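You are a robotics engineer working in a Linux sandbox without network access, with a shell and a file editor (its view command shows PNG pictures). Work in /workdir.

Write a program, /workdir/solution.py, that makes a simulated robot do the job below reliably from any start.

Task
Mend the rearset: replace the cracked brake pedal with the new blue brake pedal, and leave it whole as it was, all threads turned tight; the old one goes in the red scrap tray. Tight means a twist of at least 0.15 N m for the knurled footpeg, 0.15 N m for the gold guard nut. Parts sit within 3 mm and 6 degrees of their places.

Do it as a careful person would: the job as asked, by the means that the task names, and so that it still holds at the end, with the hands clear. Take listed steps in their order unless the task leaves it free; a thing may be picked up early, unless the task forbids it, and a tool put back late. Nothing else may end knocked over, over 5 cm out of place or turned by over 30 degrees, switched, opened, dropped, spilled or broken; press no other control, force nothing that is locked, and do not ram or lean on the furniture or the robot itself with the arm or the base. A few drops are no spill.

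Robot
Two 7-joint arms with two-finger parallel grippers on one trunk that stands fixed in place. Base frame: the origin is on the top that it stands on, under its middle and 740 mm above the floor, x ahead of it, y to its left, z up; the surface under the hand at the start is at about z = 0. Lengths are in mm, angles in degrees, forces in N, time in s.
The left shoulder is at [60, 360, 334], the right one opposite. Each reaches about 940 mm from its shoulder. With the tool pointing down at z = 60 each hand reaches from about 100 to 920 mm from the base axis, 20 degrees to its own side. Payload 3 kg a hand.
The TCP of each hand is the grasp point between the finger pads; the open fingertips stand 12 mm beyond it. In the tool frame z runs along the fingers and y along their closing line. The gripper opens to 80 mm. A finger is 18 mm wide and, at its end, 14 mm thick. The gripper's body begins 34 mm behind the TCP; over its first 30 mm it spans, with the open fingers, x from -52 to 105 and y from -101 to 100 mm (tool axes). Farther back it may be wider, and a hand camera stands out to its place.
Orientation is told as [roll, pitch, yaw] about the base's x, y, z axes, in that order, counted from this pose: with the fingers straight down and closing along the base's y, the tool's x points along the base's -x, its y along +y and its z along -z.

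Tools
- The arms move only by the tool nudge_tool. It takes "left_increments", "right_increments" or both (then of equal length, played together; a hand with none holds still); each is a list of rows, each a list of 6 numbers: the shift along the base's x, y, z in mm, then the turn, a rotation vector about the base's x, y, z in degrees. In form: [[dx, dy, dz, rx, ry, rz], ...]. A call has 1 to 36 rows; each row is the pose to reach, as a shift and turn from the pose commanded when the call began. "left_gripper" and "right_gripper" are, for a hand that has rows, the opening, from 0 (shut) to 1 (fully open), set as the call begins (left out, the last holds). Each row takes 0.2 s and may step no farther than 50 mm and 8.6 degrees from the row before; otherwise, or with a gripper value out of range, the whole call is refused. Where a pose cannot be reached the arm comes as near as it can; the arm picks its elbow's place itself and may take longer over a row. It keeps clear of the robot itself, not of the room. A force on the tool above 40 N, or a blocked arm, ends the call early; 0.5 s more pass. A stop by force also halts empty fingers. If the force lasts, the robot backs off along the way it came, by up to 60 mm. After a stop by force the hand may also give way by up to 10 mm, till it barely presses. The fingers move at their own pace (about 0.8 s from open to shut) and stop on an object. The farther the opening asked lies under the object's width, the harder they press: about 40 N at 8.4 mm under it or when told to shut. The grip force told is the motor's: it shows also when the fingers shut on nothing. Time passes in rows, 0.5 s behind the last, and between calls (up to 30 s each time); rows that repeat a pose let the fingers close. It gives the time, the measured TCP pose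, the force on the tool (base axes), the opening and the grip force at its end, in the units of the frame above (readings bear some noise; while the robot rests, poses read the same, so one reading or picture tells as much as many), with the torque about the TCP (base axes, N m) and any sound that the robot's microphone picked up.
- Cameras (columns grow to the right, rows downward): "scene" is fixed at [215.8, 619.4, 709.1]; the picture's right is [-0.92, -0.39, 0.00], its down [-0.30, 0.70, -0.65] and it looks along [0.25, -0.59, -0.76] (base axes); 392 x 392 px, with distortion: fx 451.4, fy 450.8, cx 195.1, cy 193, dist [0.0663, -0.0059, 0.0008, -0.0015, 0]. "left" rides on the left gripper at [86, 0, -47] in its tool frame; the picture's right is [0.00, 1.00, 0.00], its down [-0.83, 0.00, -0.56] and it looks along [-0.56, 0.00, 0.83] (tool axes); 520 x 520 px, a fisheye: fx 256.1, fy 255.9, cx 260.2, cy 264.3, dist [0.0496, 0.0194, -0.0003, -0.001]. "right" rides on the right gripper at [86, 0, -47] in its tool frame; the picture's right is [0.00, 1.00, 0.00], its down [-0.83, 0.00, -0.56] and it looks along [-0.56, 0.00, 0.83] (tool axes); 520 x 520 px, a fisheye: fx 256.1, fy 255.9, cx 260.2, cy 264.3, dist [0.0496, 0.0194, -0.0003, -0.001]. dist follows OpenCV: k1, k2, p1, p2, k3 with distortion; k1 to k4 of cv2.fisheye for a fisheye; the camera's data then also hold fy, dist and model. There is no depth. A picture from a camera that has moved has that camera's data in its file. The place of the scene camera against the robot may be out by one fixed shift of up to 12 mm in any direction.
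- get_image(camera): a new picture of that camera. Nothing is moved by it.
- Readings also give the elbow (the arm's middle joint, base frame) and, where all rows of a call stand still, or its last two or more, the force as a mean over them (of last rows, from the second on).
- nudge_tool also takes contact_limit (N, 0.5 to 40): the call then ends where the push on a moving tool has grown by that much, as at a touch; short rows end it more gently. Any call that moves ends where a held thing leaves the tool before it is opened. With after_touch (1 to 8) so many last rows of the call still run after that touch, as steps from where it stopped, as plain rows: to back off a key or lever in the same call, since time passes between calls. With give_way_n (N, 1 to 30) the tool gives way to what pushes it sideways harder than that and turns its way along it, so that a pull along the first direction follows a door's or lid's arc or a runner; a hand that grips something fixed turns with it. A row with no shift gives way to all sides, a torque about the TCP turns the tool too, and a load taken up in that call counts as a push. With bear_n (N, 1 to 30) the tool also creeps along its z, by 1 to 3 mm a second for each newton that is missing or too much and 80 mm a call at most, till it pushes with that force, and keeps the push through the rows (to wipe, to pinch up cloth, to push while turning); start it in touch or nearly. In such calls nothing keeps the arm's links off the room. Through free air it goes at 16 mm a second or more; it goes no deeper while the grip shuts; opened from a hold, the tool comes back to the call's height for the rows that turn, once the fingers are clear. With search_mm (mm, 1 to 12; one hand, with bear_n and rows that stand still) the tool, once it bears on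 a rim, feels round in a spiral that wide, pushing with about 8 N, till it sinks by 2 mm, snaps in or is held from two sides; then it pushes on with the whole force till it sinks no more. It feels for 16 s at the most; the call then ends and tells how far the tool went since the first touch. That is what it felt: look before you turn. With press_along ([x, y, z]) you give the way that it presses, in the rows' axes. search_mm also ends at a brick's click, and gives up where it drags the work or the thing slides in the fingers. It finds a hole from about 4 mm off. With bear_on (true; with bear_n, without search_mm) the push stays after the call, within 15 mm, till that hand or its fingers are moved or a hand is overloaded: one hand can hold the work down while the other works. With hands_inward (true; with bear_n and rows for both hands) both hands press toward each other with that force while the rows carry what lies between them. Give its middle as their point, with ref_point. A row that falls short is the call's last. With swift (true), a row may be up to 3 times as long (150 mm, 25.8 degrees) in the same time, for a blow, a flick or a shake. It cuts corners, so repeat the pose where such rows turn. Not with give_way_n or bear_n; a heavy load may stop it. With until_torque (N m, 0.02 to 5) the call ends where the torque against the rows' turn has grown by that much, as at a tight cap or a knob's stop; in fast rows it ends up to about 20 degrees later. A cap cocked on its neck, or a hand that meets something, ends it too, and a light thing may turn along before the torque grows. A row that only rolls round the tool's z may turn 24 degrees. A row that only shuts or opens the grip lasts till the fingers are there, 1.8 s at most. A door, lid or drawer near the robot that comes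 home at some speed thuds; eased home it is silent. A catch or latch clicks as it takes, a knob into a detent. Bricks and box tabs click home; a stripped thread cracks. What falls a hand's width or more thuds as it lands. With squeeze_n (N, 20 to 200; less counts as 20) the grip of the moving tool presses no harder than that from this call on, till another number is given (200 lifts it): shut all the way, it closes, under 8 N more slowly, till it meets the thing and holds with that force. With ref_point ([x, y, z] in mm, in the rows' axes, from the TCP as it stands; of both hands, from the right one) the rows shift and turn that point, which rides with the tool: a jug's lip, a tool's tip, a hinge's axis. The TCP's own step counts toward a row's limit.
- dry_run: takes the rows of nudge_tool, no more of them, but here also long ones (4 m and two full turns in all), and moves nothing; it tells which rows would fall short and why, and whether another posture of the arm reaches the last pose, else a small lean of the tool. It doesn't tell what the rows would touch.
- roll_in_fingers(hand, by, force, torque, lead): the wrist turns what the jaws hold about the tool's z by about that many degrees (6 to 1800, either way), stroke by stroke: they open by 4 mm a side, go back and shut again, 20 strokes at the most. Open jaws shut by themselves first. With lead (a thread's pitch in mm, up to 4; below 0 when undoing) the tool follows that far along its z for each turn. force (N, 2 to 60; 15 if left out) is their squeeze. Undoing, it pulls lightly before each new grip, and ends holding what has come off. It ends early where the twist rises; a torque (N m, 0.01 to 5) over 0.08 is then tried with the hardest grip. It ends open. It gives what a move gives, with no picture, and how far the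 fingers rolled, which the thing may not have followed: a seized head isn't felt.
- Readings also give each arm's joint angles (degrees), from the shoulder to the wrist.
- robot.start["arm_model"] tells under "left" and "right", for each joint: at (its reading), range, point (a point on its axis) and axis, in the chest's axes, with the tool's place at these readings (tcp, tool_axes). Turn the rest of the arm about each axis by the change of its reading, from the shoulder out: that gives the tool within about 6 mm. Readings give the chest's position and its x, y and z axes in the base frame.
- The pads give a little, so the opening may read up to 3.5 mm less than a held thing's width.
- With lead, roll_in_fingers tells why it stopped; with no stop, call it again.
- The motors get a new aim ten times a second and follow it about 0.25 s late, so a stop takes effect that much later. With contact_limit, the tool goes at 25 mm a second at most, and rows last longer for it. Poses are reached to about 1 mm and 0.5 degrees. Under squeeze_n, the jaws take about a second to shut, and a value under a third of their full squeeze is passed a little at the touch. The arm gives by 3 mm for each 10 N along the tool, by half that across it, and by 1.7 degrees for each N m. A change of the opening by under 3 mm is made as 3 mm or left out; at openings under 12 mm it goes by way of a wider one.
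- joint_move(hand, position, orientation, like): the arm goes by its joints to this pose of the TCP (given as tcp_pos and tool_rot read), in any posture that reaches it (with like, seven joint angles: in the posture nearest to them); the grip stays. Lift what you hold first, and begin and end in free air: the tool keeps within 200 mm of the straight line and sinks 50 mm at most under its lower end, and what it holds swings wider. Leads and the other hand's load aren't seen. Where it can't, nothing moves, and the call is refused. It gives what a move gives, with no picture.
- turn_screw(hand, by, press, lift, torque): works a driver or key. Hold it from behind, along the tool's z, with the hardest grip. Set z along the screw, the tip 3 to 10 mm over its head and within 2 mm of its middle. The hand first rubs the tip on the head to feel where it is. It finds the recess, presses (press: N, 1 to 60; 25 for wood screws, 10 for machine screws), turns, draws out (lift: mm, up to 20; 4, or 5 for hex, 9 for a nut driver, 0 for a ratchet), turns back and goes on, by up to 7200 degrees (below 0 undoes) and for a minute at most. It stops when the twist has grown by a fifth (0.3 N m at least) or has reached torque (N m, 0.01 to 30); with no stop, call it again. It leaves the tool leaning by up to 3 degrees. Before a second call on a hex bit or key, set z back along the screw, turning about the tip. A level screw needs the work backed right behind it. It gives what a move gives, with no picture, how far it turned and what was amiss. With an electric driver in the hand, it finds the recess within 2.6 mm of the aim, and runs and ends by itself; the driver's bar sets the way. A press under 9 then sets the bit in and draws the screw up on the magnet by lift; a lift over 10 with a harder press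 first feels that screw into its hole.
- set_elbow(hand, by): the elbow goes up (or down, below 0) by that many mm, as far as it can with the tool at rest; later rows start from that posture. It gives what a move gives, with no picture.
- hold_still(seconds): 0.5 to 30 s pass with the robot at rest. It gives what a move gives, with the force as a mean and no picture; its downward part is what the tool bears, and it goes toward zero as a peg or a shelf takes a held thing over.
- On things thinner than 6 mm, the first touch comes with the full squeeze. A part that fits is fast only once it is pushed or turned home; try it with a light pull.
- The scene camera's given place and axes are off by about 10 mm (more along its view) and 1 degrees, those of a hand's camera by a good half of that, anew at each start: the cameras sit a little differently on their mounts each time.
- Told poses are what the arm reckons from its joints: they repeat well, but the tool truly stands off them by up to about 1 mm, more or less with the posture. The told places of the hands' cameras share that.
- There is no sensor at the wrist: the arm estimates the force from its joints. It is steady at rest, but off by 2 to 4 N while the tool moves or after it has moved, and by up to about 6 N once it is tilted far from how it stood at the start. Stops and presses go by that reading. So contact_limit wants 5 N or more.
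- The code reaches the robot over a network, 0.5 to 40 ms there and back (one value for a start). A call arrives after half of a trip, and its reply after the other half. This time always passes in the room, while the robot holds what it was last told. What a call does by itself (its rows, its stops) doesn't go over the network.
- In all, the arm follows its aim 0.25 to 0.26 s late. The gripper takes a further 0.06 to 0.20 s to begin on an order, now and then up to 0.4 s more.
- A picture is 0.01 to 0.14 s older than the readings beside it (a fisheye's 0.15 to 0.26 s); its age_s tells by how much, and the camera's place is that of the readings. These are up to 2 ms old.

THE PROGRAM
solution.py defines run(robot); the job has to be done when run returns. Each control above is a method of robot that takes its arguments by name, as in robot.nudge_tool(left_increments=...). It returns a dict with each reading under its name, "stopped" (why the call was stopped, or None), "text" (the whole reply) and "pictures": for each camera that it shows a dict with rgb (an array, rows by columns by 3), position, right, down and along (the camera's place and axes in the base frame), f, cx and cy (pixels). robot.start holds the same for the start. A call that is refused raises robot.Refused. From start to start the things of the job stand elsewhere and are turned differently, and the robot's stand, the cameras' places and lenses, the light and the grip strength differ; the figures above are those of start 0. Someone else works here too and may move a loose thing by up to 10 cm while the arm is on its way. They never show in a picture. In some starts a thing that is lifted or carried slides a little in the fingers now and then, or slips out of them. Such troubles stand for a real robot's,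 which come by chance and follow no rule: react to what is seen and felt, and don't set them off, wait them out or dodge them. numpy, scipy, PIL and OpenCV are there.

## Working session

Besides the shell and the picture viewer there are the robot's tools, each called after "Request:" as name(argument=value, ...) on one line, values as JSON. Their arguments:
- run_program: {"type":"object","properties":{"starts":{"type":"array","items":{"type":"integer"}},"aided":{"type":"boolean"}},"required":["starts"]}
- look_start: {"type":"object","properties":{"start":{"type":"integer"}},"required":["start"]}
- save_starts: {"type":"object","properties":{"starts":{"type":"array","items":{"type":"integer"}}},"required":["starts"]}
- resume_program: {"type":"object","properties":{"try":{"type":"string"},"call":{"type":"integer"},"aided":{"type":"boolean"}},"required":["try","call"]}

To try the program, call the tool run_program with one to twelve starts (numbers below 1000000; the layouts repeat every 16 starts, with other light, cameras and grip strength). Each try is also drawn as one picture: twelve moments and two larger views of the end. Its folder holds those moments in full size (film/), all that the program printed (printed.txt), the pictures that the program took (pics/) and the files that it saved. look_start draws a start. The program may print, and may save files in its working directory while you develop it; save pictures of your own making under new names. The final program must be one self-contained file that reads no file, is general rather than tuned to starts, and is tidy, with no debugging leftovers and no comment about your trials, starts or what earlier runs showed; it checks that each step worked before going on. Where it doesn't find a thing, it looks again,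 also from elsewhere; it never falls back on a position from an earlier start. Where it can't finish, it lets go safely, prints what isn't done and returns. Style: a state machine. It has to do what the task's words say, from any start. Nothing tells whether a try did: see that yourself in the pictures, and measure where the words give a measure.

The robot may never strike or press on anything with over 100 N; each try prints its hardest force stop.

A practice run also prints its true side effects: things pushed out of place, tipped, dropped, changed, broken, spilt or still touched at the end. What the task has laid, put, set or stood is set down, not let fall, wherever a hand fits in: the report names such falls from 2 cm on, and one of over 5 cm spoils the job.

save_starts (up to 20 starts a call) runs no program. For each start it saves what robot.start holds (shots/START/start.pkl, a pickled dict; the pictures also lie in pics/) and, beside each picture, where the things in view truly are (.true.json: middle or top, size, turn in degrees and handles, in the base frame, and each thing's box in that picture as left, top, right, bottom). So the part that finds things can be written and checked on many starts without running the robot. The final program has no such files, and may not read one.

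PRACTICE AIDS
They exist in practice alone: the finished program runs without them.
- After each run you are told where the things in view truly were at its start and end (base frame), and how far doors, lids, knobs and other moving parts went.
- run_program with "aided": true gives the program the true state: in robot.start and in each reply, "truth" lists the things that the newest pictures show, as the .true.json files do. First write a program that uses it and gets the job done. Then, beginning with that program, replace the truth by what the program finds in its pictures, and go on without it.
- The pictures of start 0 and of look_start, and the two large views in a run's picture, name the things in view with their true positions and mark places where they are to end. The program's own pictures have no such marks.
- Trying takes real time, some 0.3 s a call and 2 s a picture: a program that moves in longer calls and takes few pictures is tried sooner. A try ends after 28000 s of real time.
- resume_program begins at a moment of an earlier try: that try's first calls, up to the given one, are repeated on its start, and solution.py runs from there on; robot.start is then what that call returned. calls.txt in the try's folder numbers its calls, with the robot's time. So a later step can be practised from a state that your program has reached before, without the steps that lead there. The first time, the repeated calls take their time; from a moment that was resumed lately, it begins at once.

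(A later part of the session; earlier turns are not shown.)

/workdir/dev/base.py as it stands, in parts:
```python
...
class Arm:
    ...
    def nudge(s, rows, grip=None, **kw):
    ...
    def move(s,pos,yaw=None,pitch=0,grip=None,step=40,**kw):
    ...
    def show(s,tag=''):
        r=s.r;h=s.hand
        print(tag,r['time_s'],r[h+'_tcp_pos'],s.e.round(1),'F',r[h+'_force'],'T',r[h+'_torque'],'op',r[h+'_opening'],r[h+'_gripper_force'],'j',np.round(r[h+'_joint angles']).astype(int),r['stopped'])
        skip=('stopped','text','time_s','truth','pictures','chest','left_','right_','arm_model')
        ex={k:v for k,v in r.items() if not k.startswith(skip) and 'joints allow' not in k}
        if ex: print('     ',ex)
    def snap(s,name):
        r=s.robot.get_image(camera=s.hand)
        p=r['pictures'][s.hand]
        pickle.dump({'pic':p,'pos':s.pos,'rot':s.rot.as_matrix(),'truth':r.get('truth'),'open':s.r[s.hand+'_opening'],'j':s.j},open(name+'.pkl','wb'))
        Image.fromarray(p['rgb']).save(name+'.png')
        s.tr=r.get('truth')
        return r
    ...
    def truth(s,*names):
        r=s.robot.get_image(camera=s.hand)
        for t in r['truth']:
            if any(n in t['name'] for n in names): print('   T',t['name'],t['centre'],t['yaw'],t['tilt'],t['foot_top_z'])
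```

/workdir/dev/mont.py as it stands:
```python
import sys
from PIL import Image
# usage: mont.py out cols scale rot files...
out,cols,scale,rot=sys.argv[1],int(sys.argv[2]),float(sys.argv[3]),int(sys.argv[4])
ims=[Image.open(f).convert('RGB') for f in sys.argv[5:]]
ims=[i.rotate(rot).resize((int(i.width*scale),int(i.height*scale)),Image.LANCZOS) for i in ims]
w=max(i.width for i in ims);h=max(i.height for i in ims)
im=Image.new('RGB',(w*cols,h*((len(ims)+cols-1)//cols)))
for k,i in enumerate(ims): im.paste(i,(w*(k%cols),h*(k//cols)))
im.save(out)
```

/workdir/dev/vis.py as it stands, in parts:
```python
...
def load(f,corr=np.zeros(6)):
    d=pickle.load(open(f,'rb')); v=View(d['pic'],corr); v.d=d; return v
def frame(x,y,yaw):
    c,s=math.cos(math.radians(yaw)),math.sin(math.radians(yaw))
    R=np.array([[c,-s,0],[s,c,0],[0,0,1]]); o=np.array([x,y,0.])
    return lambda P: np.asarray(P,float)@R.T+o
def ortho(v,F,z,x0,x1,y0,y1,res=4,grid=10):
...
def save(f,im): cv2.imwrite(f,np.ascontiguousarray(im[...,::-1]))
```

```bash
cd /workdir; cat > /tmp/t.py <<'EOF'
import sys; sys.path.insert(0,'/workdir/dev')
from vis import *
F=frame(241,-54,-100)
corr=np.array([-5.56,2.91,12.78,-0.41,-0.66,-0.13])
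R='/workdir/runs/'
vs=[load(R+f+'.pkl',corr) for f in ['004_start0/s2','004_start0/f0','004_start0/f3','007_start0/g1','007_start0/g2','007_start0/g0','004_start0/s1']]
for z in np.arange(2,14,1.):
    ims=[ortho(v,F,z,-50,50,-55,-38,3,0).mean(2).ravel() for v in vs]
    print(z,np.corrcoef(ims).mean().round(3))
EOF
python3 /tmp/t.py
```

```text
2.0 0.312
3.0 0.343
4.0 0.388
5.0 0.458
6.0 0.576
7.0 0.731
8.0 0.841
9.0 0.808
10.0 0.652
11.0 0.498
12.0 0.41
13.0 0.368
```

```bash
cd /workdir; cat > /tmp/t.py <<'EOF'
import sys; sys.path.insert(0,'/workdir/dev')
from vis import *
F=frame(241,-54,-100)
corr=np.array([-5.56,2.91,12.78,-0.41,-0.66,-0.13])
R='/workdir/runs/'
vs=[load(R+f+'.pkl',corr) for f in ['007_start0/g2','007_start0/g3','007_start0/g4']]
rows=[np.hstack([ortho(v,F,z,-100,10,-20,80,5.5) for v in vs]) for z in (59,73)]
save('/tmp/a.png',np.vstack(rows))
F=frame(283,-316,-67)
vs=[load(R+f+'.pkl',corr) for f in ['004_start0/p0','004_start0/p1','004_start0/p2']]
rows=[np.hstack([ortho(v,F,z,-100,105,-30,30,4.5) for z in (12,18)]) for v in vs]
save('/tmp/b.png',np.vstack(rows))
EOF
python3 /tmp/t.py
```

```text
(no output)
```

View /tmp/a.png

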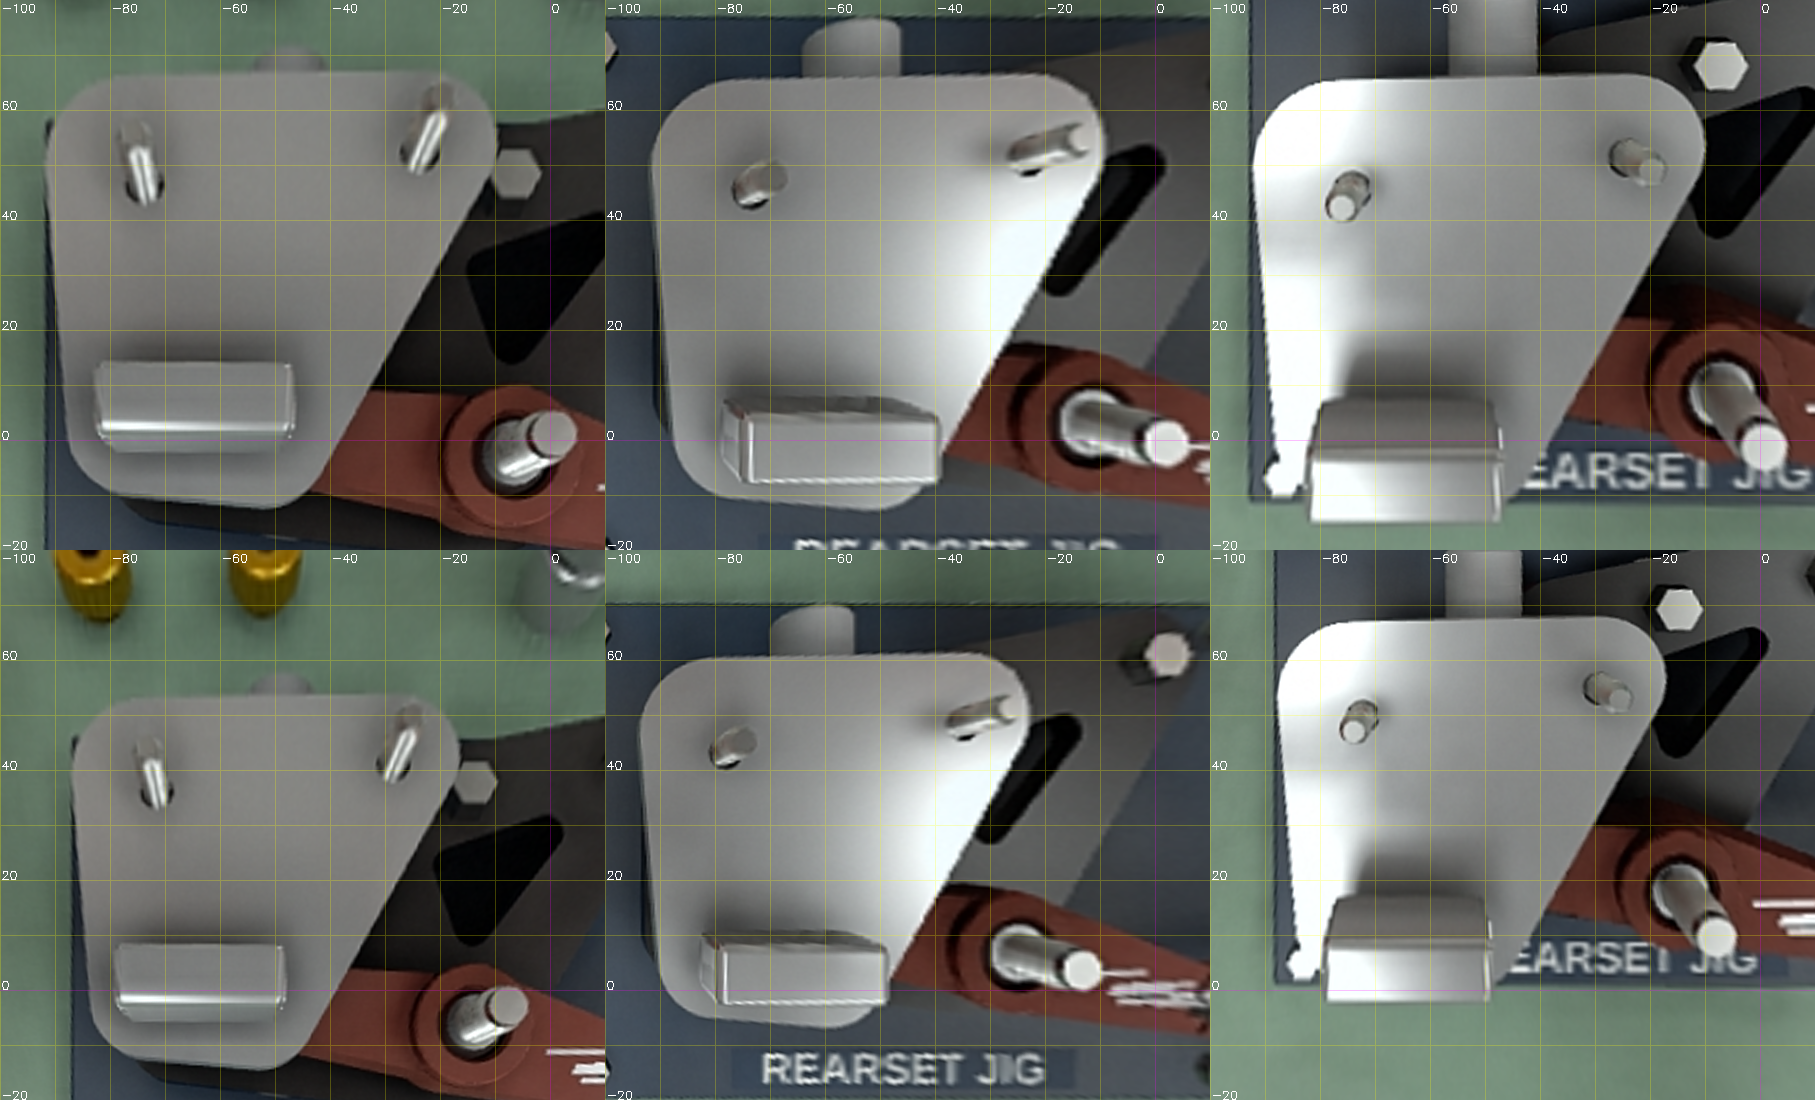

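View /tmp/b.png

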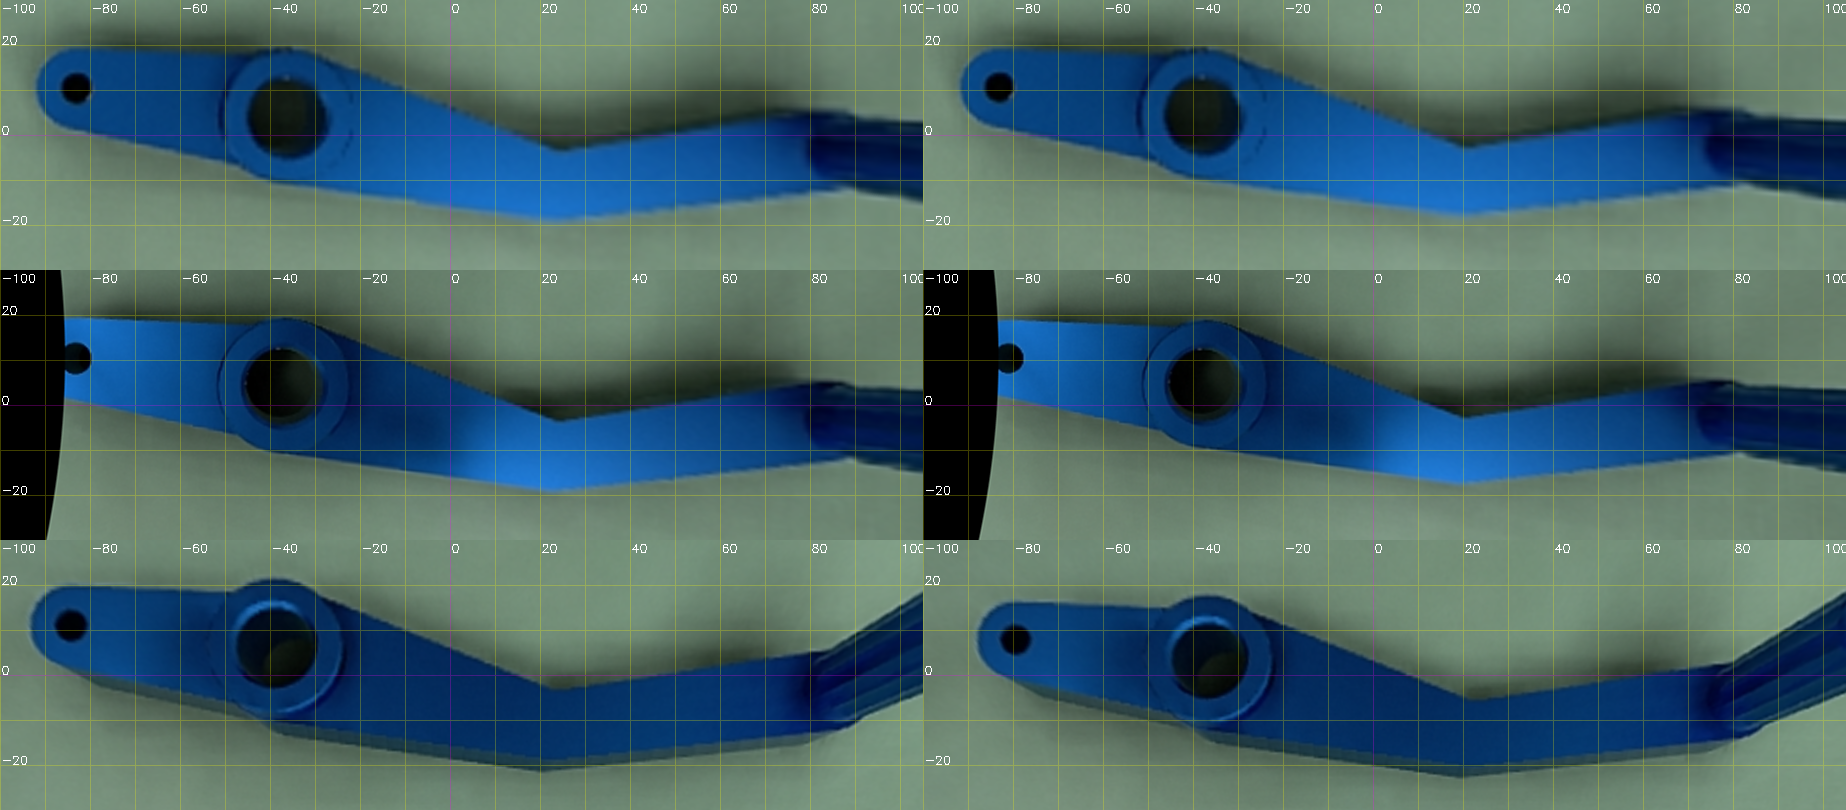

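```bash
cd /workdir; cat >> dev/base.py <<'EOF'
def J(x,y,z):
    c,s=math.cos(math.radians(-100)),math.sin(math.radians(-100))
    return np.array([241+c*x-s*y,-54+s*x+c*y,z])
def dz(L,total,n,**kw):
    return L.nudge([[0,0,total*i/n,0,0,0] for i in range(1,n+1)],**kw)
EOF
cat dev/base.py > solution.py; cat >> solution.py <<'EOF'
def run(robot):
    R=Arm(robot,'right'); L=Arm(robot,'left')
    L.move(J(-64,3,100),-100,grip=0.35); L.move(J(-64,3,73),-100,step=8); L.show(); L.snap('r0')
    L.nudge([[0]*6]*2,grip=0,squeeze_n=40); L.show('grip'); L.snap('r1')
    dz(L,20,10,contact_limit=15); L.show('lift'); L.snap('r2'); L.truth('guard')
    L.move(J(-64,3,115),-100); L.snap('r3')
    L.move(J(80,-135,115),-100); L.move(J(80,-135,28),-100,step=20); L.show()
    dz(L,-14,14,contact_limit=6); L.show('down'); L.nudge([[0]*6]*2,grip=0.35); L.truth('heel')
    dz(L,50,3); L.snap('r4'); dz(L,60,3); L.snap('r5')
    L.move(J(-20,20,130),-100,grip=0.6); L.snap('b0')
    L.move(J(-20,20,130),-10); L.snap('b1')
    L.move(J(0,0,130),-100); L.move(J(0,0,44.5),-100,step=15); L.show(); L.snap('q0')
    L.nudge([[0]*6]*2,grip=0,squeeze_n=40); L.show('grip'); L.snap('q1')
    dz(L,10,5,contact_limit=15); L.show('lift'); L.snap('q2'); L.truth('cracked')
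    dz(L,30,10,contact_limit=15); L.show('lift'); L.snap('q3'); L.truth('cracked')
    L.move(J(0,0,130),-100); L.snap('q4')
    L.move(J(-244,22,130),-10); L.show(); L.move(J(-244,22,30),-10,step=20); L.show(); L.snap('q5')
    dz(L,-16,16,contact_limit=6); L.show('down'); L.nudge([[0]*6]*2,grip=0.6); L.truth('cracked')
    dz(L,110,5); L.snap('q6')
    L.move(J(-20,20,130),-10,grip=1); L.snap('c0')
    L.move(J(-20,60,110),-10); L.snap('c1')
    L.move(J(0,20,110),-100); L.snap('c2')
    L.move(J(-30,20,90),-100); L.snap('c3')
    L.move(J(-30,0,100),-190); L.snap('c4')
    L.move(J(-30,0,100),-55); L.snap('c5')
    L.move(J(-30,-20,90),-10); L.snap('c6')
    L.move(J(0,0,130),-100); L.show()
EOF
```

```text
(no output)
```

Request:
resume_program(try="runs/007_start0", call=115, aided=true)

```text
start 0: the program ran to its end; ended at 695 s after 59 calls; force stops 0; side effects: none; picture: runs/008_start0/film.png
truly, at the start (base frame, mm): blue brake pedal middle [283.0, -316.0, 23.0], turned -67.0 degrees; heel guard middle [277.0, -8.0, 64.0], turned -100.0 degrees; knurled footpeg middle [241.0, -54.0, 87.0], turned -100.0 degrees; gold guard nut middle [299.0, 11.0, 66.0], turned -100.0 degrees; gold guard nut middle [296.0, -39.0, 66.0], turned -100.0 degrees; cracked brake pedal middle [230.0, -91.0, 53.0], turned -100.0 degrees; red scrap tray top [342.0, 172.0, 4.0], turned -100.0 degrees; awning degreaser can middle [714.0, 349.0, 107.0], turned -100.0 degrees; awning silicone spray can middle [545.0, -596.0, 107.0], turned -100.0 degrees; steel drip pan middle [542.0, 380.0, 10.0], turned -100.0 degrees; rearset leaflet middle [573.0, -127.0, 133.0], turned -107.0 degrees; awning copper paste tin middle [426.0, -580.0, 34.0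], turned -100.0 degrees; red scrap tray middle [342.0, 172.0, 15.0], turned -100.0 degrees
truly, at the end (base frame, mm): blue brake pedal middle [283.0, -316.0, 23.0], turned -67.0 degrees; heel guard middle [116.0, -126.0, 10.0], turned -100.0 degrees; knurled footpeg middle [384.0, -130.0, 40.0], turned 80.0 degrees; gold guard nut middle [409.0, 20.0, 8.0], turned -123.0 degrees; gold guard nut middle [402.0, -34.0, 8.0], turned 147.0 degrees; cracked brake pedal middle [344.0, 178.0, 27.0], turned -2.0 degrees; red scrap tray top [342.0, 172.0, 4.0], turned -100.0 degrees; red scrap tray middle [342.0, 172.0, 15.0], turned -100.0 degrees; rearset leaflet middle [573.0, -127.0, 133.0], turned -107.0 degrees; awning silicone spray can middle [545.0, -596.0, 107.0], turned -100.0 degrees; awning copper paste tin middle [426.0, -580.0, 34.0], turned -100.0 degrees
-0.3    0.1 -100. ] F [-1.3, -0.3, 0.0] T [0.02, -0.18, -0.11] op 11.3 40.5 j [ 56  10   4 155  -2  15 -37] None
lift 634.3 [254.5, 8.6, 93.0] [  -0.3    0.1 -100. ] F [-1.3, -1.0, -1.1] T [0.06, -0.12, -0.13] op 11.3 39.7 j [ 56   6   5 156  -1  18 -38] None
   T heel guard [276.0, -8.0, 84.0] -100.0 0 [74.0, 93.0]
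   T gold guard nut [409.0, 20.0, 8.0] -123.0 0 [0.0, 15.0]
   T gold guard nut [402.0, -34.0, 8.0] 147.0 0 [0.0, 15.0]
 639.4 [93.9, -109.2, 28.6] [  -0.3    0.1 -100. ] F [-1.9, -0.7, -0.4] T [-0.01, -0.25, -0.07] op 11.3 39.6 j [ 65  26  16 140 -25  17   4] None
down 642.5 [94.2, -110.1, 19.0] [  -0.2    0.1 -100. ] F [-1.4, -1.3, 0.2] T [0.06, -0.22, -0.02] op 11.3 39.7 j [ 64  28  17 139 -29  16   7] stopped in row 13 (left hand): the force on the tool changed by as much as was asked; the commanded pose now lies on the row's line, as far along as the tool got
   T heel guard [116.0, -126.0, 10.0] -100.0 0 [0.0, 19.0]
 656.3 [240.7, -53.5, 44.3] [ 1.000e-01  0.000e+00 -1.002e+02] F [-1.0, -1.1, -0.9] T [0.09, -0.15, -0.2] op 48.4 0.1 j [ 46  21  16 144 -22  16 -18] None
grip 657.7 [240.8, -53.3, 44.4] [   0.2    0.  -100.5] F [-0.4, -0.4, -0.8] T [0.05, -0.17, -0.34] op 30.2 40.2 j [ 46  21  16 144 -22  16 -18] None
lift 659.4 [241.1, -52.8, 52.6] [ 1.00e-01 -1.00e-01 -1.01e+02] F [0.8, -1.2, -7.1] T [-0.08, -0.2, -0.71] op 29.9 39.9 j [ 45  20  18 145 -21  17 -19] None
   T cracked brake pedal [231.0, -90.0, 63.0] -99.0 3 [35.0, 91.0]
lift 662.0 [240.6, -53.3, 84.7] [ 1.000e-01  0.000e+00 -1.002e+02] F [-2.2, -0.3, -1.5] T [0.02, -0.28, -0.21] op 29.3 39.7 j [ 42  14  22 146 -16  21 -22] None
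   T cracked brake pedal [235.0, -93.0, 94.0] -92.0 1 [69.0, 119.0]
 666.5 [305.1, 182.8, 129.9] [ -0.1   0.1 -10.3] F [-1.7, -0.9, -1.5] T [-0.03, -0.26, -0.14] op 29.3 39.6 j [ 22 -16  18 173  13  23  17] None
 668.2 [304.2, 183.0, 30.0] [ -0.1  -0.3 -10.3] F [-1.4, -2.0, -1.2] T [0.26, -0.18, -0.13] op 29.3 40.2 j [ 33  13  -6 169 -32  -2  49] None
down 671.6 [304.6, 183.2, 18.3] [ -0.1  -0.3 -10.3] F [-2.4, -1.4, 1.0] T [0.09, -0.32, -0.18] op 29.3 40.0 j [ 38  17 -10 168 -32  -5  50] stopped in row 14 (left hand): the force on the tool changed by as much as was asked; the commanded pose now lies on the row's line, as far along as the tool got
   T cracked brake pedal [344.0, 178.0, 27.0] -2.0 0 [4.0, 50.0]
 694.6 [241.2, -53.9, 129.9] [  0.1   0.1 -99.8] F [-1.7, -0.6, -1.0] T [-0.01, -0.3, -0.29] op 80.0 0.0 j [ -1  15  64 146 -27  31 -14] None
```

```bash
cd /workdir; sed -i 's/^R0 = /np.set_printoptions(suppress=True,linewidth=200)\nR0 = /' dev/base.py; cd runs/008_start0; tail -3 calls.txt; python3 ../../dev/mont.py /tmp/a.png 4 0.95 180 r1.png r3.png r4.png r5.png q0.png q2.png q3.png q6.png;  python3 ../../dev/mont.py /tmp/b.png 3 1.25 180 c0.png c1.png c2.png c3.png c4.png c6.png
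```

```text
172 691.4 s nudge_tool
173 691.4 s get_image
174 694.6 s nudge_tool
```

View /tmp/a.png

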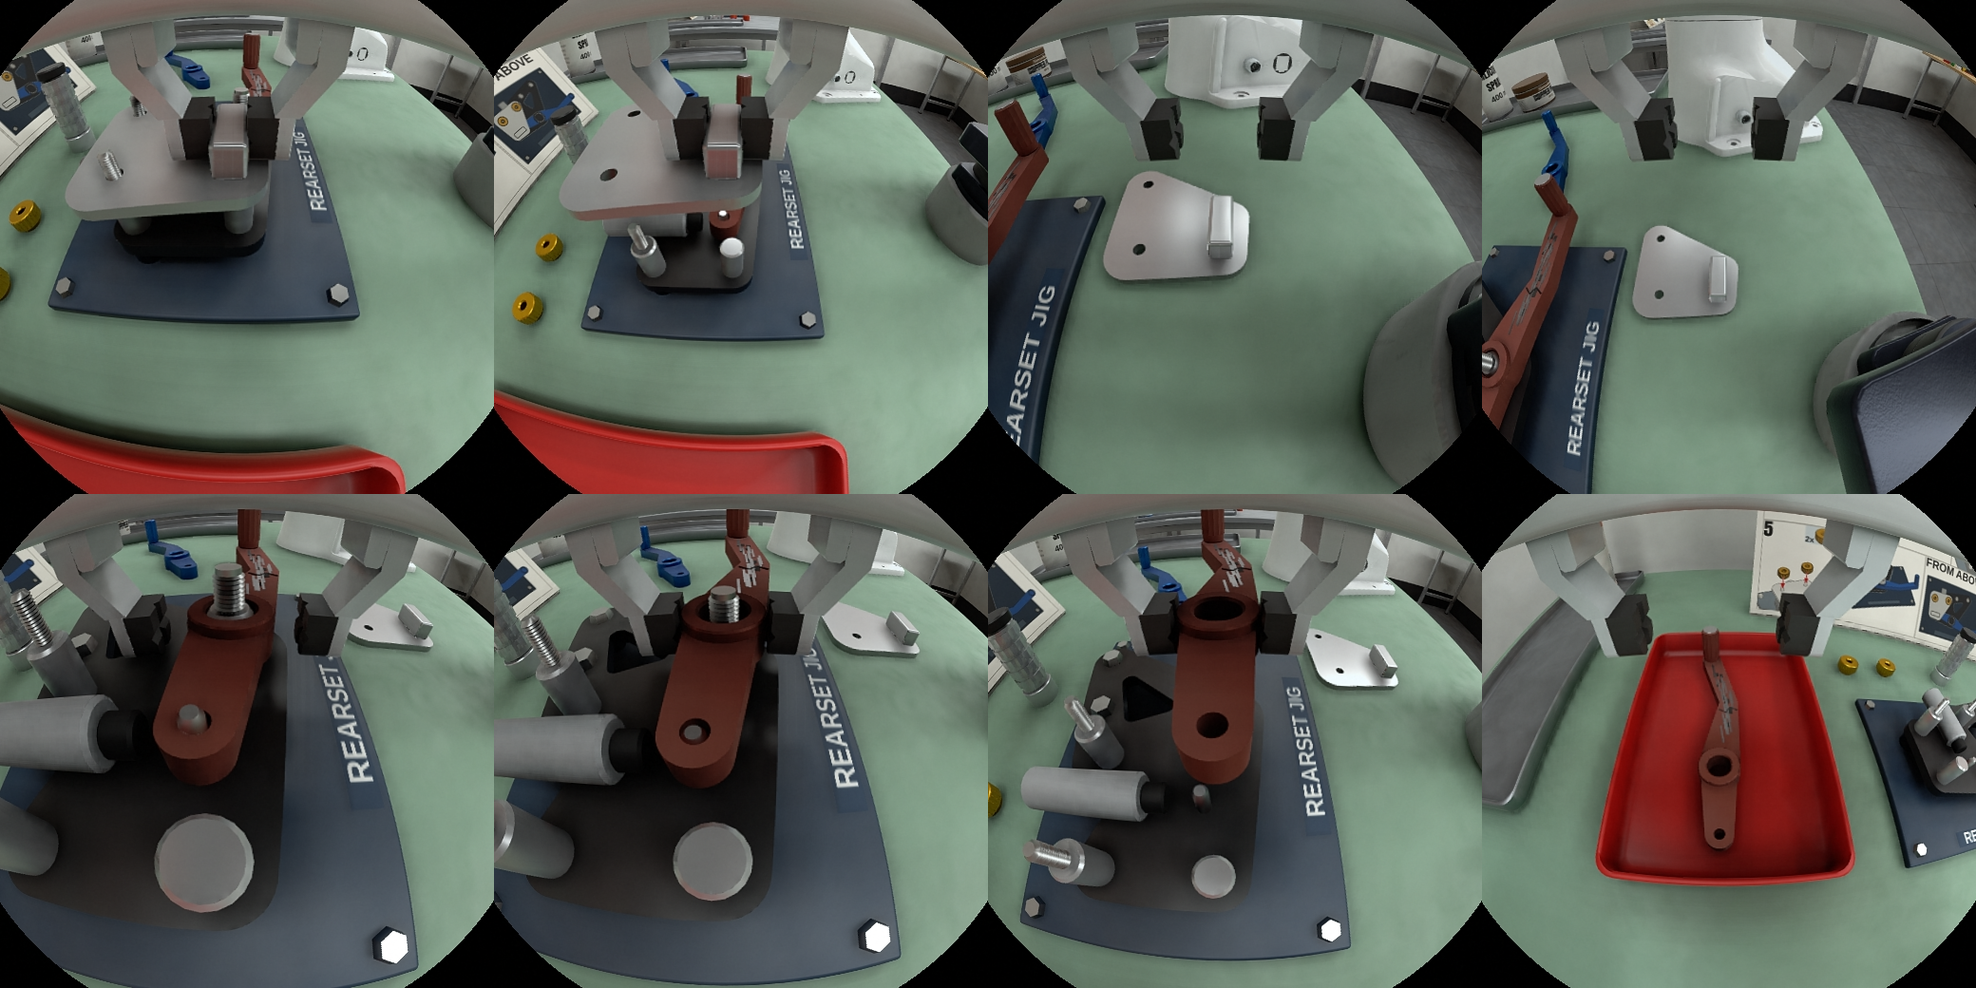

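View /tmp/b.png

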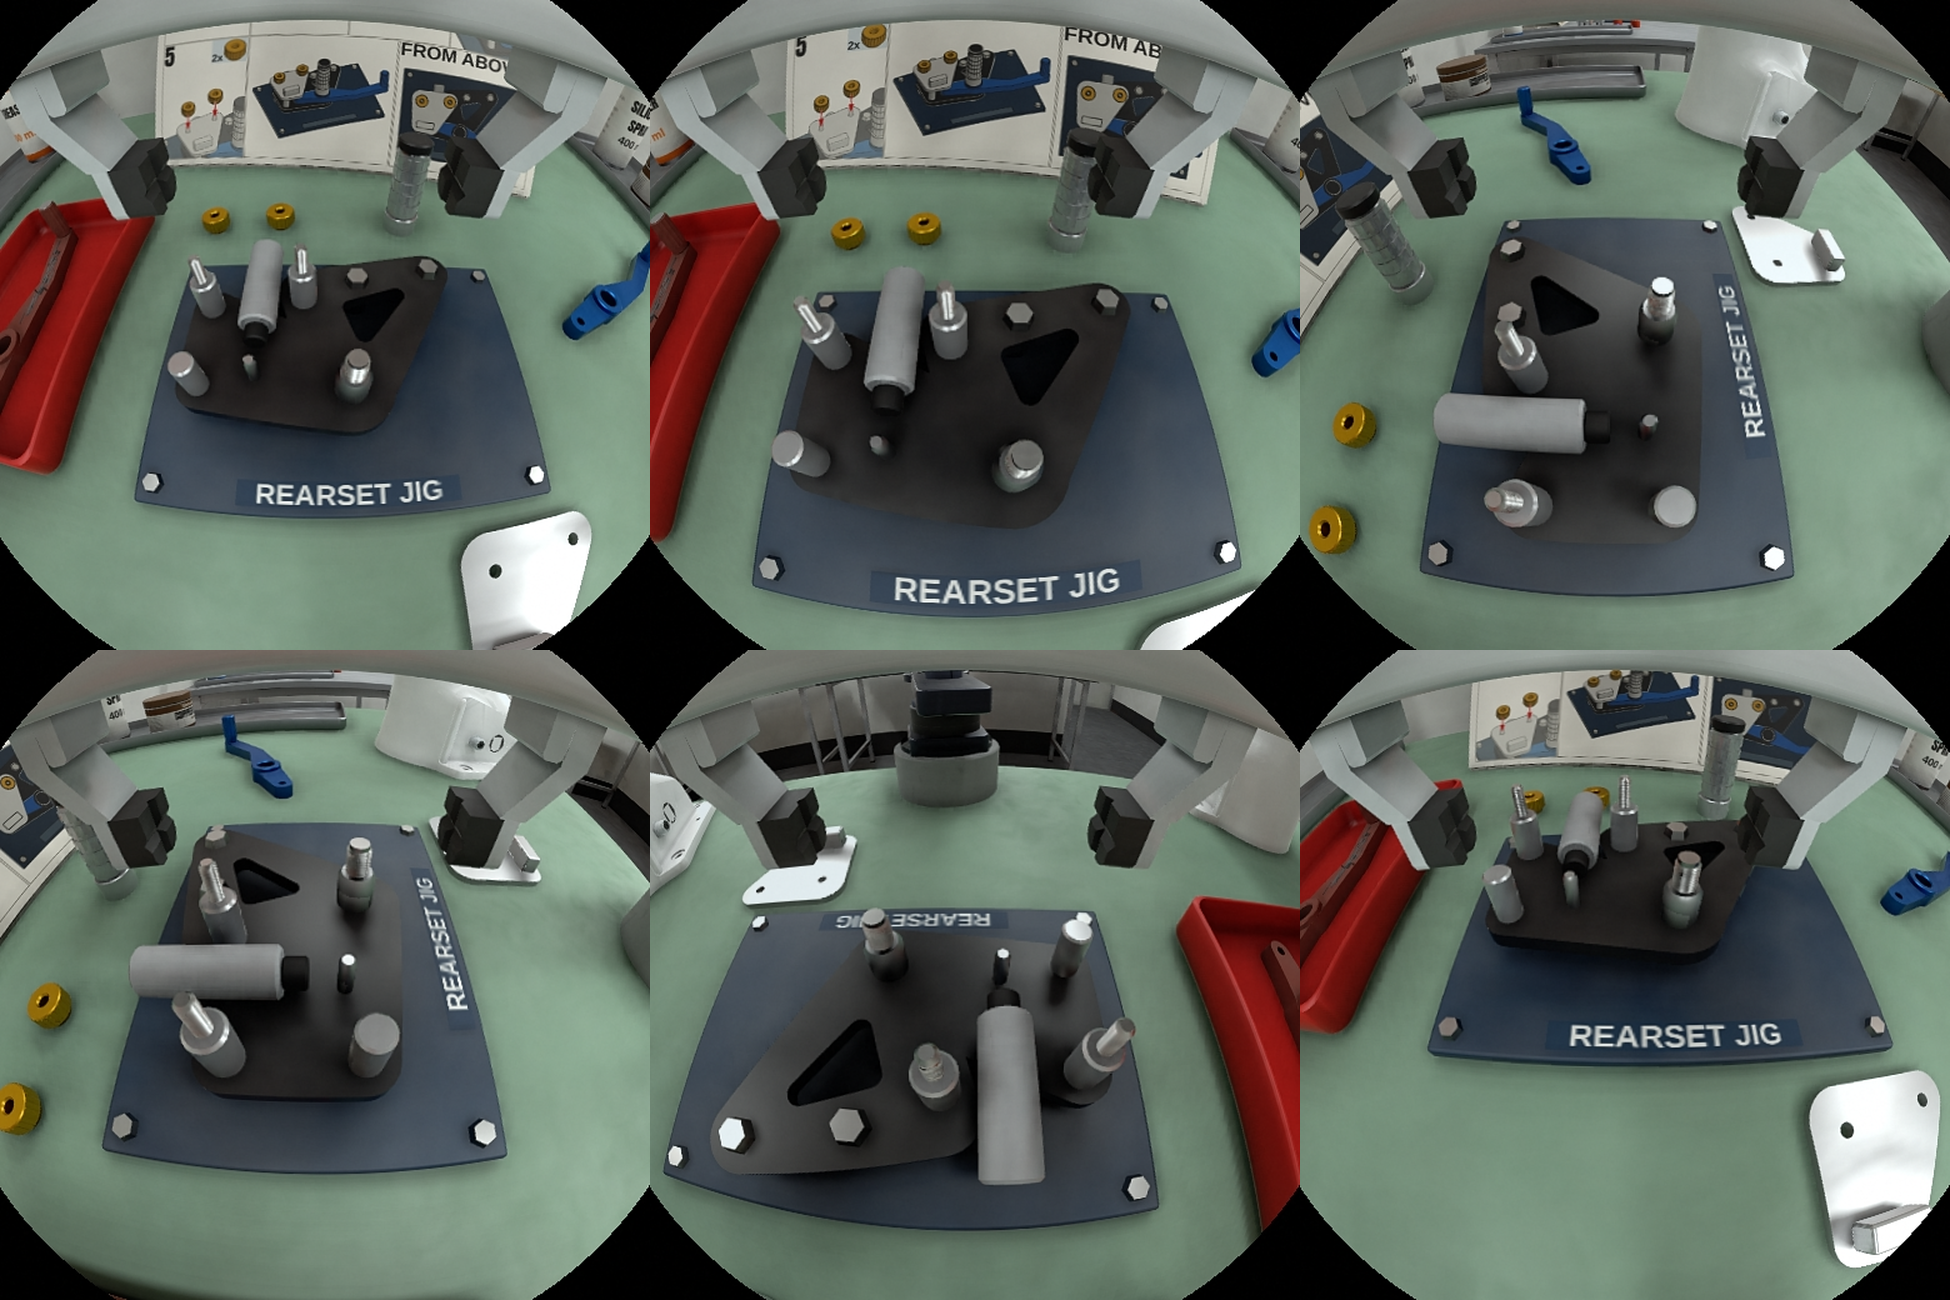

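```bash
cd /workdir; cat > /tmp/t.py <<'EOF'
import sys; sys.path.insert(0,'/workdir/dev')
from vis import *
import ba
F=frame(241,-54,-100)
corr=np.array([-5.56,2.91,12.78,-0.41,-0.66,-0.13])
R='/workdir/runs/'
vs=[load(R+'008_start0/c%d.pkl'%i,corr) for i in (0,1,2,3,4,5,6)]
rows=[]
for (x,y,z) in [(0,0,61),(-44,6,45),(-74,46,68),(-24,52,68),(-76,0,54),(-74,46,54),(0,0,46)]:
    rows.append(np.hstack([ortho(v,F,z,x-12,x+12,y-12,y+12,10,4) for v in vs]))
save('/tmp/a.png',np.vstack(rows))
EOF
python3 /tmp/t.py
```

```text
(no output)
```

View /tmp/a.png

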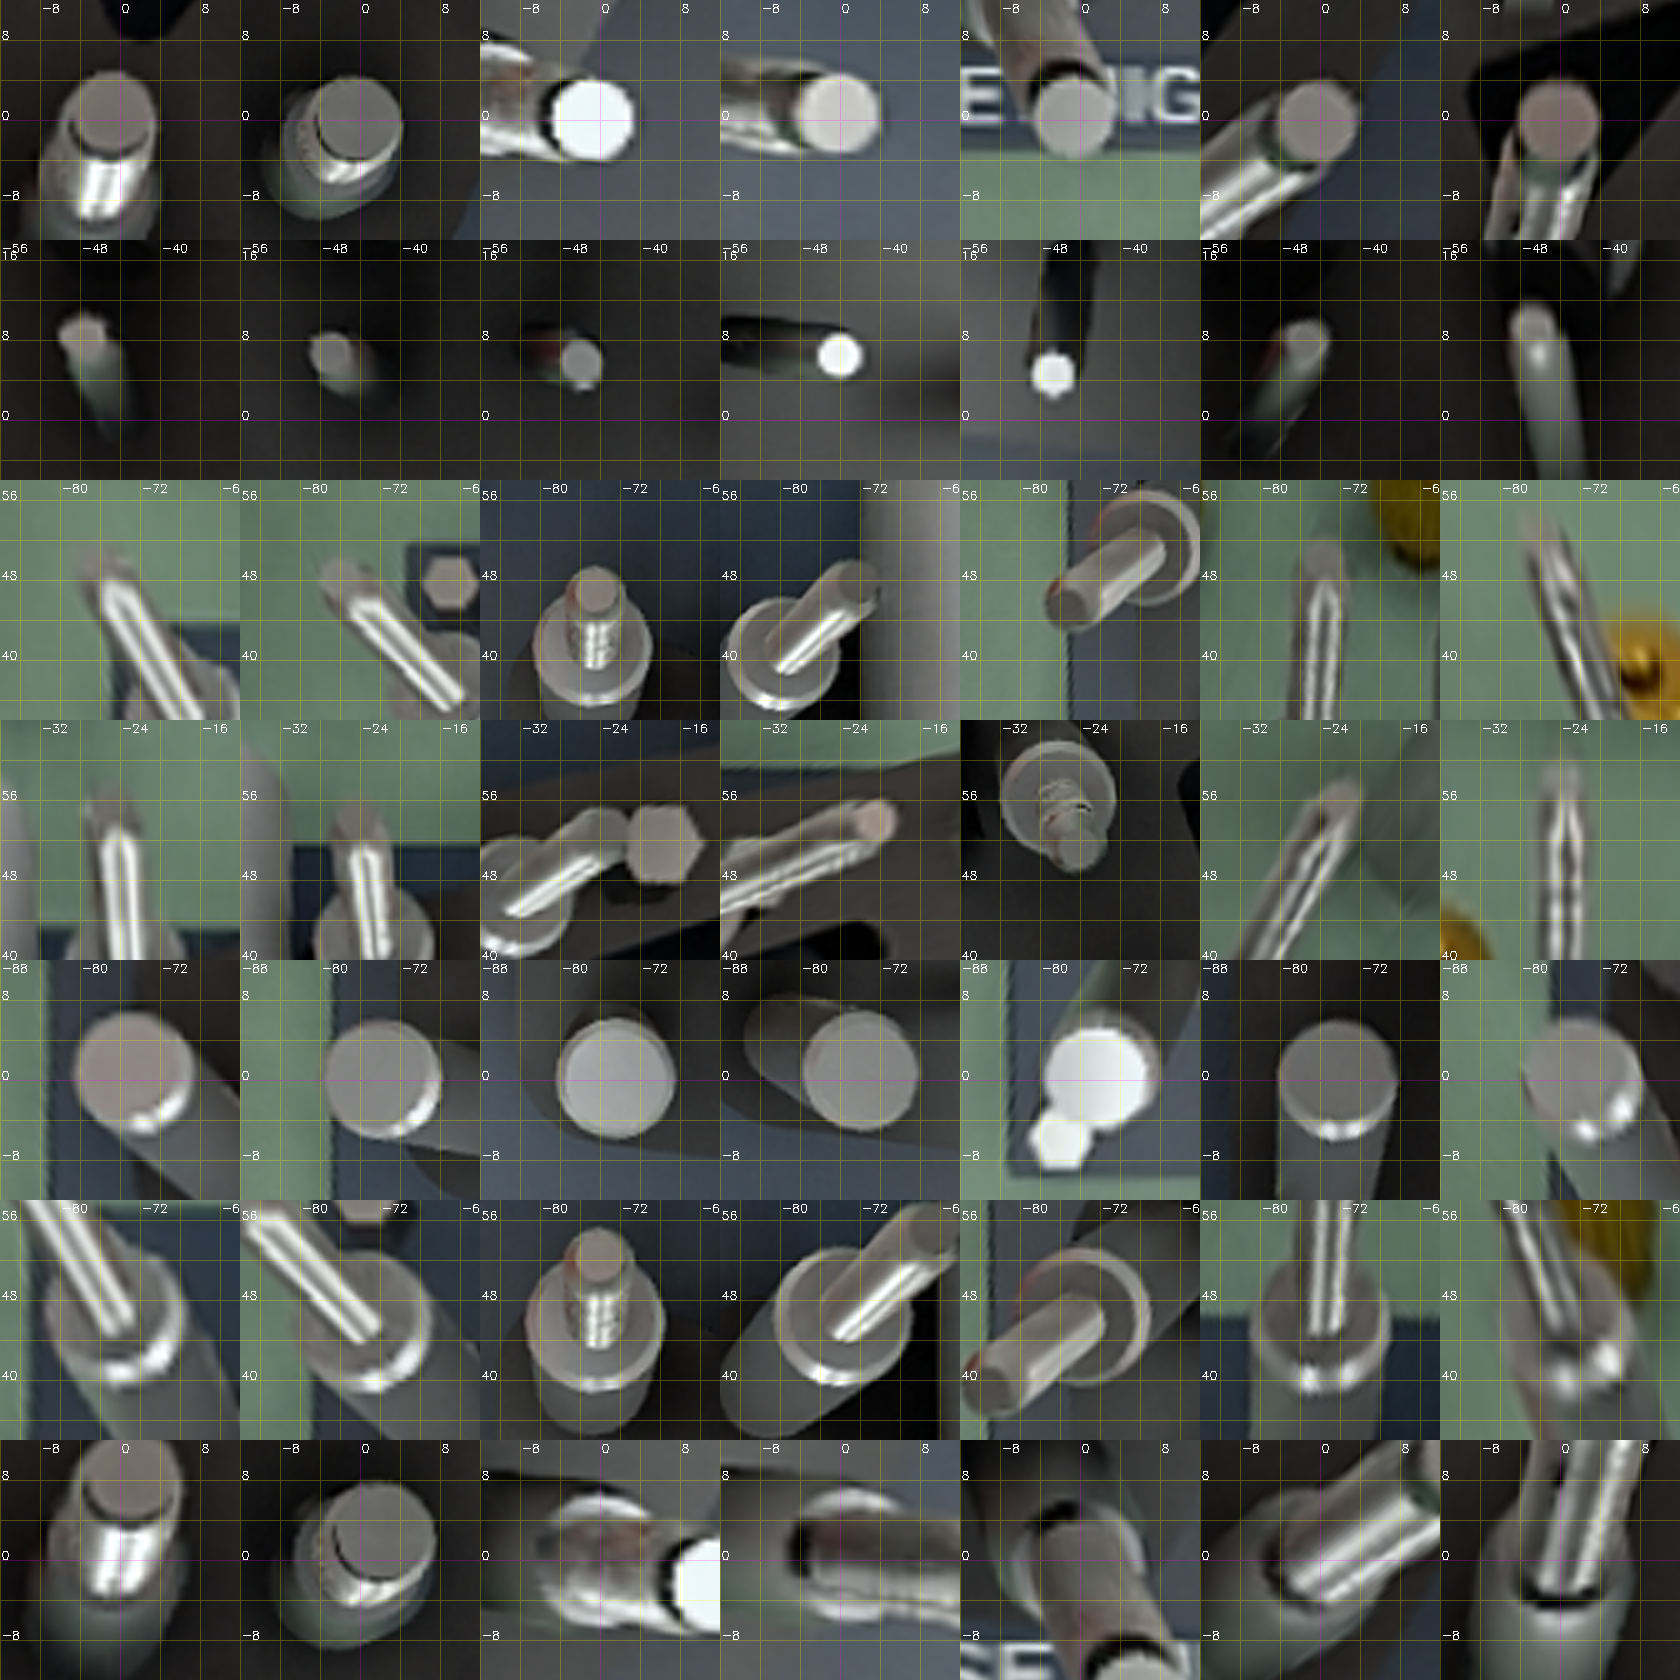

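```bash
cd /workdir; sed -i 's/return np.array(\[241+c\*x-s\*y,-54+s\*x+c\*y,z\])/return np.array([241.3+c*x-s*y,-53.7+s*x+c*y,z])/' dev/base.py; cat dev/base.py > solution.py; cat >> solution.py <<'EOF'
def run(robot):
    R=Arm(robot,'right'); L=Arm(robot,'left')
    L.move([271.6,-279,130],-75,grip=0.6); L.snap('t0'); L.move([271.6,-279,60],-75); L.snap('t1'); L.move([271.6,-279,13.5],-75,step=15); L.show()
    L.nudge([[0]*6]*2,grip=0,squeeze_n=40); L.show('grip'); L.snap('t2')
    dz(L,110,5); L.show(); L.snap('t3'); L.truth('blue')
    for i,(dx,dy,dyaw) in enumerate([(0,0,0),(2,0,0),(0,0,2.5),(0,0,-2.5),(-2.5,0,0),(0,0,0)]):
        L.move(J(dx,dy,95),-108+dyaw); L.move(J(dx,dy,78),-108+dyaw); L.show('over %s'%((dx,dy,dyaw),)); 
        if i==0: L.snap('t4')
        dz(L,-36,18,contact_limit=8); L.show('  down'); L.truth('blue')
        if i==0: L.snap('t5')
        if i<5: dz(L,90-L.pos[2],10)
    L.nudge([[0]*6]*2,grip=0.6); dz(L,80,4); L.snap('t6'); L.truth('blue')
    # guard
    L.move(J(80,-135,120),-100,grip=0.35); L.move(J(80,-135,19),-100,step=20)
    L.nudge([[0]*6]*2,grip=0,squeeze_n=40); L.show('grip'); dz(L,100,5); L.snap('u0'); L.truth('heel')
    for i,(dx,dy,dyaw) in enumerate([(0,0,0),(1.2,0,0),(-1.2,0,0),(0,1.2,0),(0,-1.2,0),(0,0,0)]):
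        L.move(J(-64+dx,3+dy,105),-100+dyaw); L.move(J(-64+dx,3+dy,93),-100+dyaw); L.show('over %s'%((dx,dy,dyaw),)); 
        if i==0: L.snap('u1')
        dz(L,-24,16,contact_limit=6); L.show('  down'); L.truth('heel')
        if i==0: L.snap('u2')
        if i<5: dz(L,100-L.pos[2],10)
EOF
```

```text
(no output)
```

Request:
resume_program(try="runs/008_start0", call=174, aided=true)

```text
start 0: the program ran to its end; ended at 797 s after 82 calls; force stops 0; side effects: rs guard is still touched; picture: runs/009_start0/film.png
truly, at the start (base frame, mm): blue brake pedal middle [283.0, -316.0, 23.0], turned -67.0 degrees; heel guard middle [277.0, -8.0, 64.0], turned -100.0 degrees; knurled footpeg middle [241.0, -54.0, 87.0], turned -100.0 degrees; gold guard nut middle [299.0, 11.0, 66.0], turned -100.0 degrees; gold guard nut middle [296.0, -39.0, 66.0], turned -100.0 degrees; cracked brake pedal middle [230.0, -91.0, 53.0], turned -100.0 degrees; red scrap tray top [342.0, 172.0, 4.0], turned -100.0 degrees; awning degreaser can middle [714.0, 349.0, 107.0], turned -100.0 degrees; awning silicone spray can middle [545.0, -596.0, 107.0], turned -100.0 degrees; steel drip pan middle [542.0, 380.0, 10.0], turned -100.0 degrees; rearset leaflet middle [573.0, -127.0, 133.0], turned -107.0 degrees; awning copper paste tin middle [426.0, -580.0, 34.0], turned -100.0 degrees; red scrap tray middle [342.0, 172.0, 15.0], turned -100.0 degrees
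truly, at the end (base frame, mm): blue brake pedal middle [230.0, -92.0, 54.0], turned -100.0 degrees; heel guard middle [277.0, -8.0, 64.0], turned -100.0 degrees; knurled footpeg middle [384.0, -130.0, 40.0], turned 80.0 degrees; gold guard nut middle [409.0, 20.0, 8.0], turned -123.0 degrees; gold guard nut middle [402.0, -34.0, 8.0], turned 147.0 degrees; cracked brake pedal middle [344.0, 178.0, 27.0], turned -2.0 degrees; red scrap tray top [342.0, 172.0, 4.0], turned -100.0 degrees; red scrap tray middle [342.0, 172.0, 15.0], turned -100.0 degrees; rearset leaflet middle [573.0, -127.0, 133.0], turned -107.0 degrees; awning silicone spray can middle [545.0, -596.0, 107.0], turned -100.0 degrees; awning copper paste tin middle [426.0, -580.0, 34.0], turned -100.0 degrees
3, -0.21, -0.11] op 11.3 39.8 j [  0  12  55 154 -30  21 -17] None
  down 769.3 [255.0, 8.5, 87.4] [  0.3   0.  -99.9] F [-0.3, 0.0, -1.2] T [0.03, -0.14, -0.13] op 11.3 40.0 j [  2  14  52 154 -33  20 -15] stopped in row 6 (left hand): the force on the tool changed by as much as was asked; the commanded pose now lies on the row's line, as far along as the tool got
   T heel guard [277.0, -9.0, 78.0] -100.0 1 [68.0, 89.0]
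over (-1.2, 0, 0) 773.6 [256.0, 9.3, 92.9] [  -0.3    0.2 -100.4] F [-1.0, -0.3, -0.3] T [-0.01, -0.14, -0.12] op 11.3 39.8 j [ -1  12  55 154 -29  21 -19] None
  down 777.3 [255.6, 9.6, 73.3] [  -0.3    0.2 -100.4] F [-2.1, 0.9, -0.1] T [-0.16, -0.21, -0.12] op 11.3 39.3 j [  6  16  47 153 -37  20 -13] stopped in row 16 (left hand): the force on the tool changed by as much as was asked; the commanded pose now lies on the row's line, as far along as the tool got
   T heel guard [277.0, -8.0, 64.0] -100.0 1 [54.0, 74.0]
over (0, 1.2, 0) 781.6 [257.0, 8.9, 93.1] [ -0.1  -0.2 -99.9] F [0.3, -0.7, -1.1] T [-0.06, -0.09, -0.12] op 11.3 39.9 j [  0  12  55 154 -29  21 -19] None
  down 783.2 [257.0, 9.0, 88.4] [  0.   -0.2 -99.9] F [0.2, -0.6, -1.4] T [-0.07, -0.08, -0.11] op 11.3 40.3 j [  2  13  52 154 -31  20 -17] stopped in row 5 (left hand): the force on the tool changed by as much as was asked; the commanded pose now lies on the row's line, as far along as the tool got
   T heel guard [279.0, -9.0, 79.0] -100.0 1 [69.0, 90.0]
over (0, -1.2, 0) 787.5 [253.6, 8.8, 93.1] [  0.3   0.1 -99.9] F [-1.5, -0.5, -0.1] T [-0.05, -0.23, -0.08] op 11.3 39.8 j [  1  12  55 155 -29  21 -18] None
  down 789.1 [253.6, 8.3, 87.5] [  0.3   0.  -99.9] F [-0.8, -0.1, 0.8] T [-0.02, -0.18, -0.22] op 11.3 39.8 j [  3  13  52 154 -32  20 -16] stopped in row 6 (left hand): the force on the tool changed by as much as was asked; the commanded pose now lies on the row's line, as far along as the tool got
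   T heel guard [275.0, -9.0, 79.0] -100.0 2 [68.0, 90.0]
over (0, 0, 0) 793.5 [255.6, 8.9, 93.6] [ -0.2   0.1 -99.9] F [-0.8, -1.0, -2.4] T [0.04, -0.19, -0.14] op 11.3 39.9 j [  0  12  55 154 -28  21 -19] None
  down 797.1 [255.4, 9.1, 73.4] [ -0.2   0.2 -99.9] F [-1.7, -1.0, -0.2] T [0.02, -0.18, -0.19] op 11.3 40.0 j [  7  16  46 153 -37  20 -12] stopped in row 16 (left hand): the force on the tool changed by as much as was asked; the commanded pose now lies on the row's line, as far along as the tool got
   T heel guard [277.0, -8.0, 64.0] -100.0 1 [53.0, 74.0]
```

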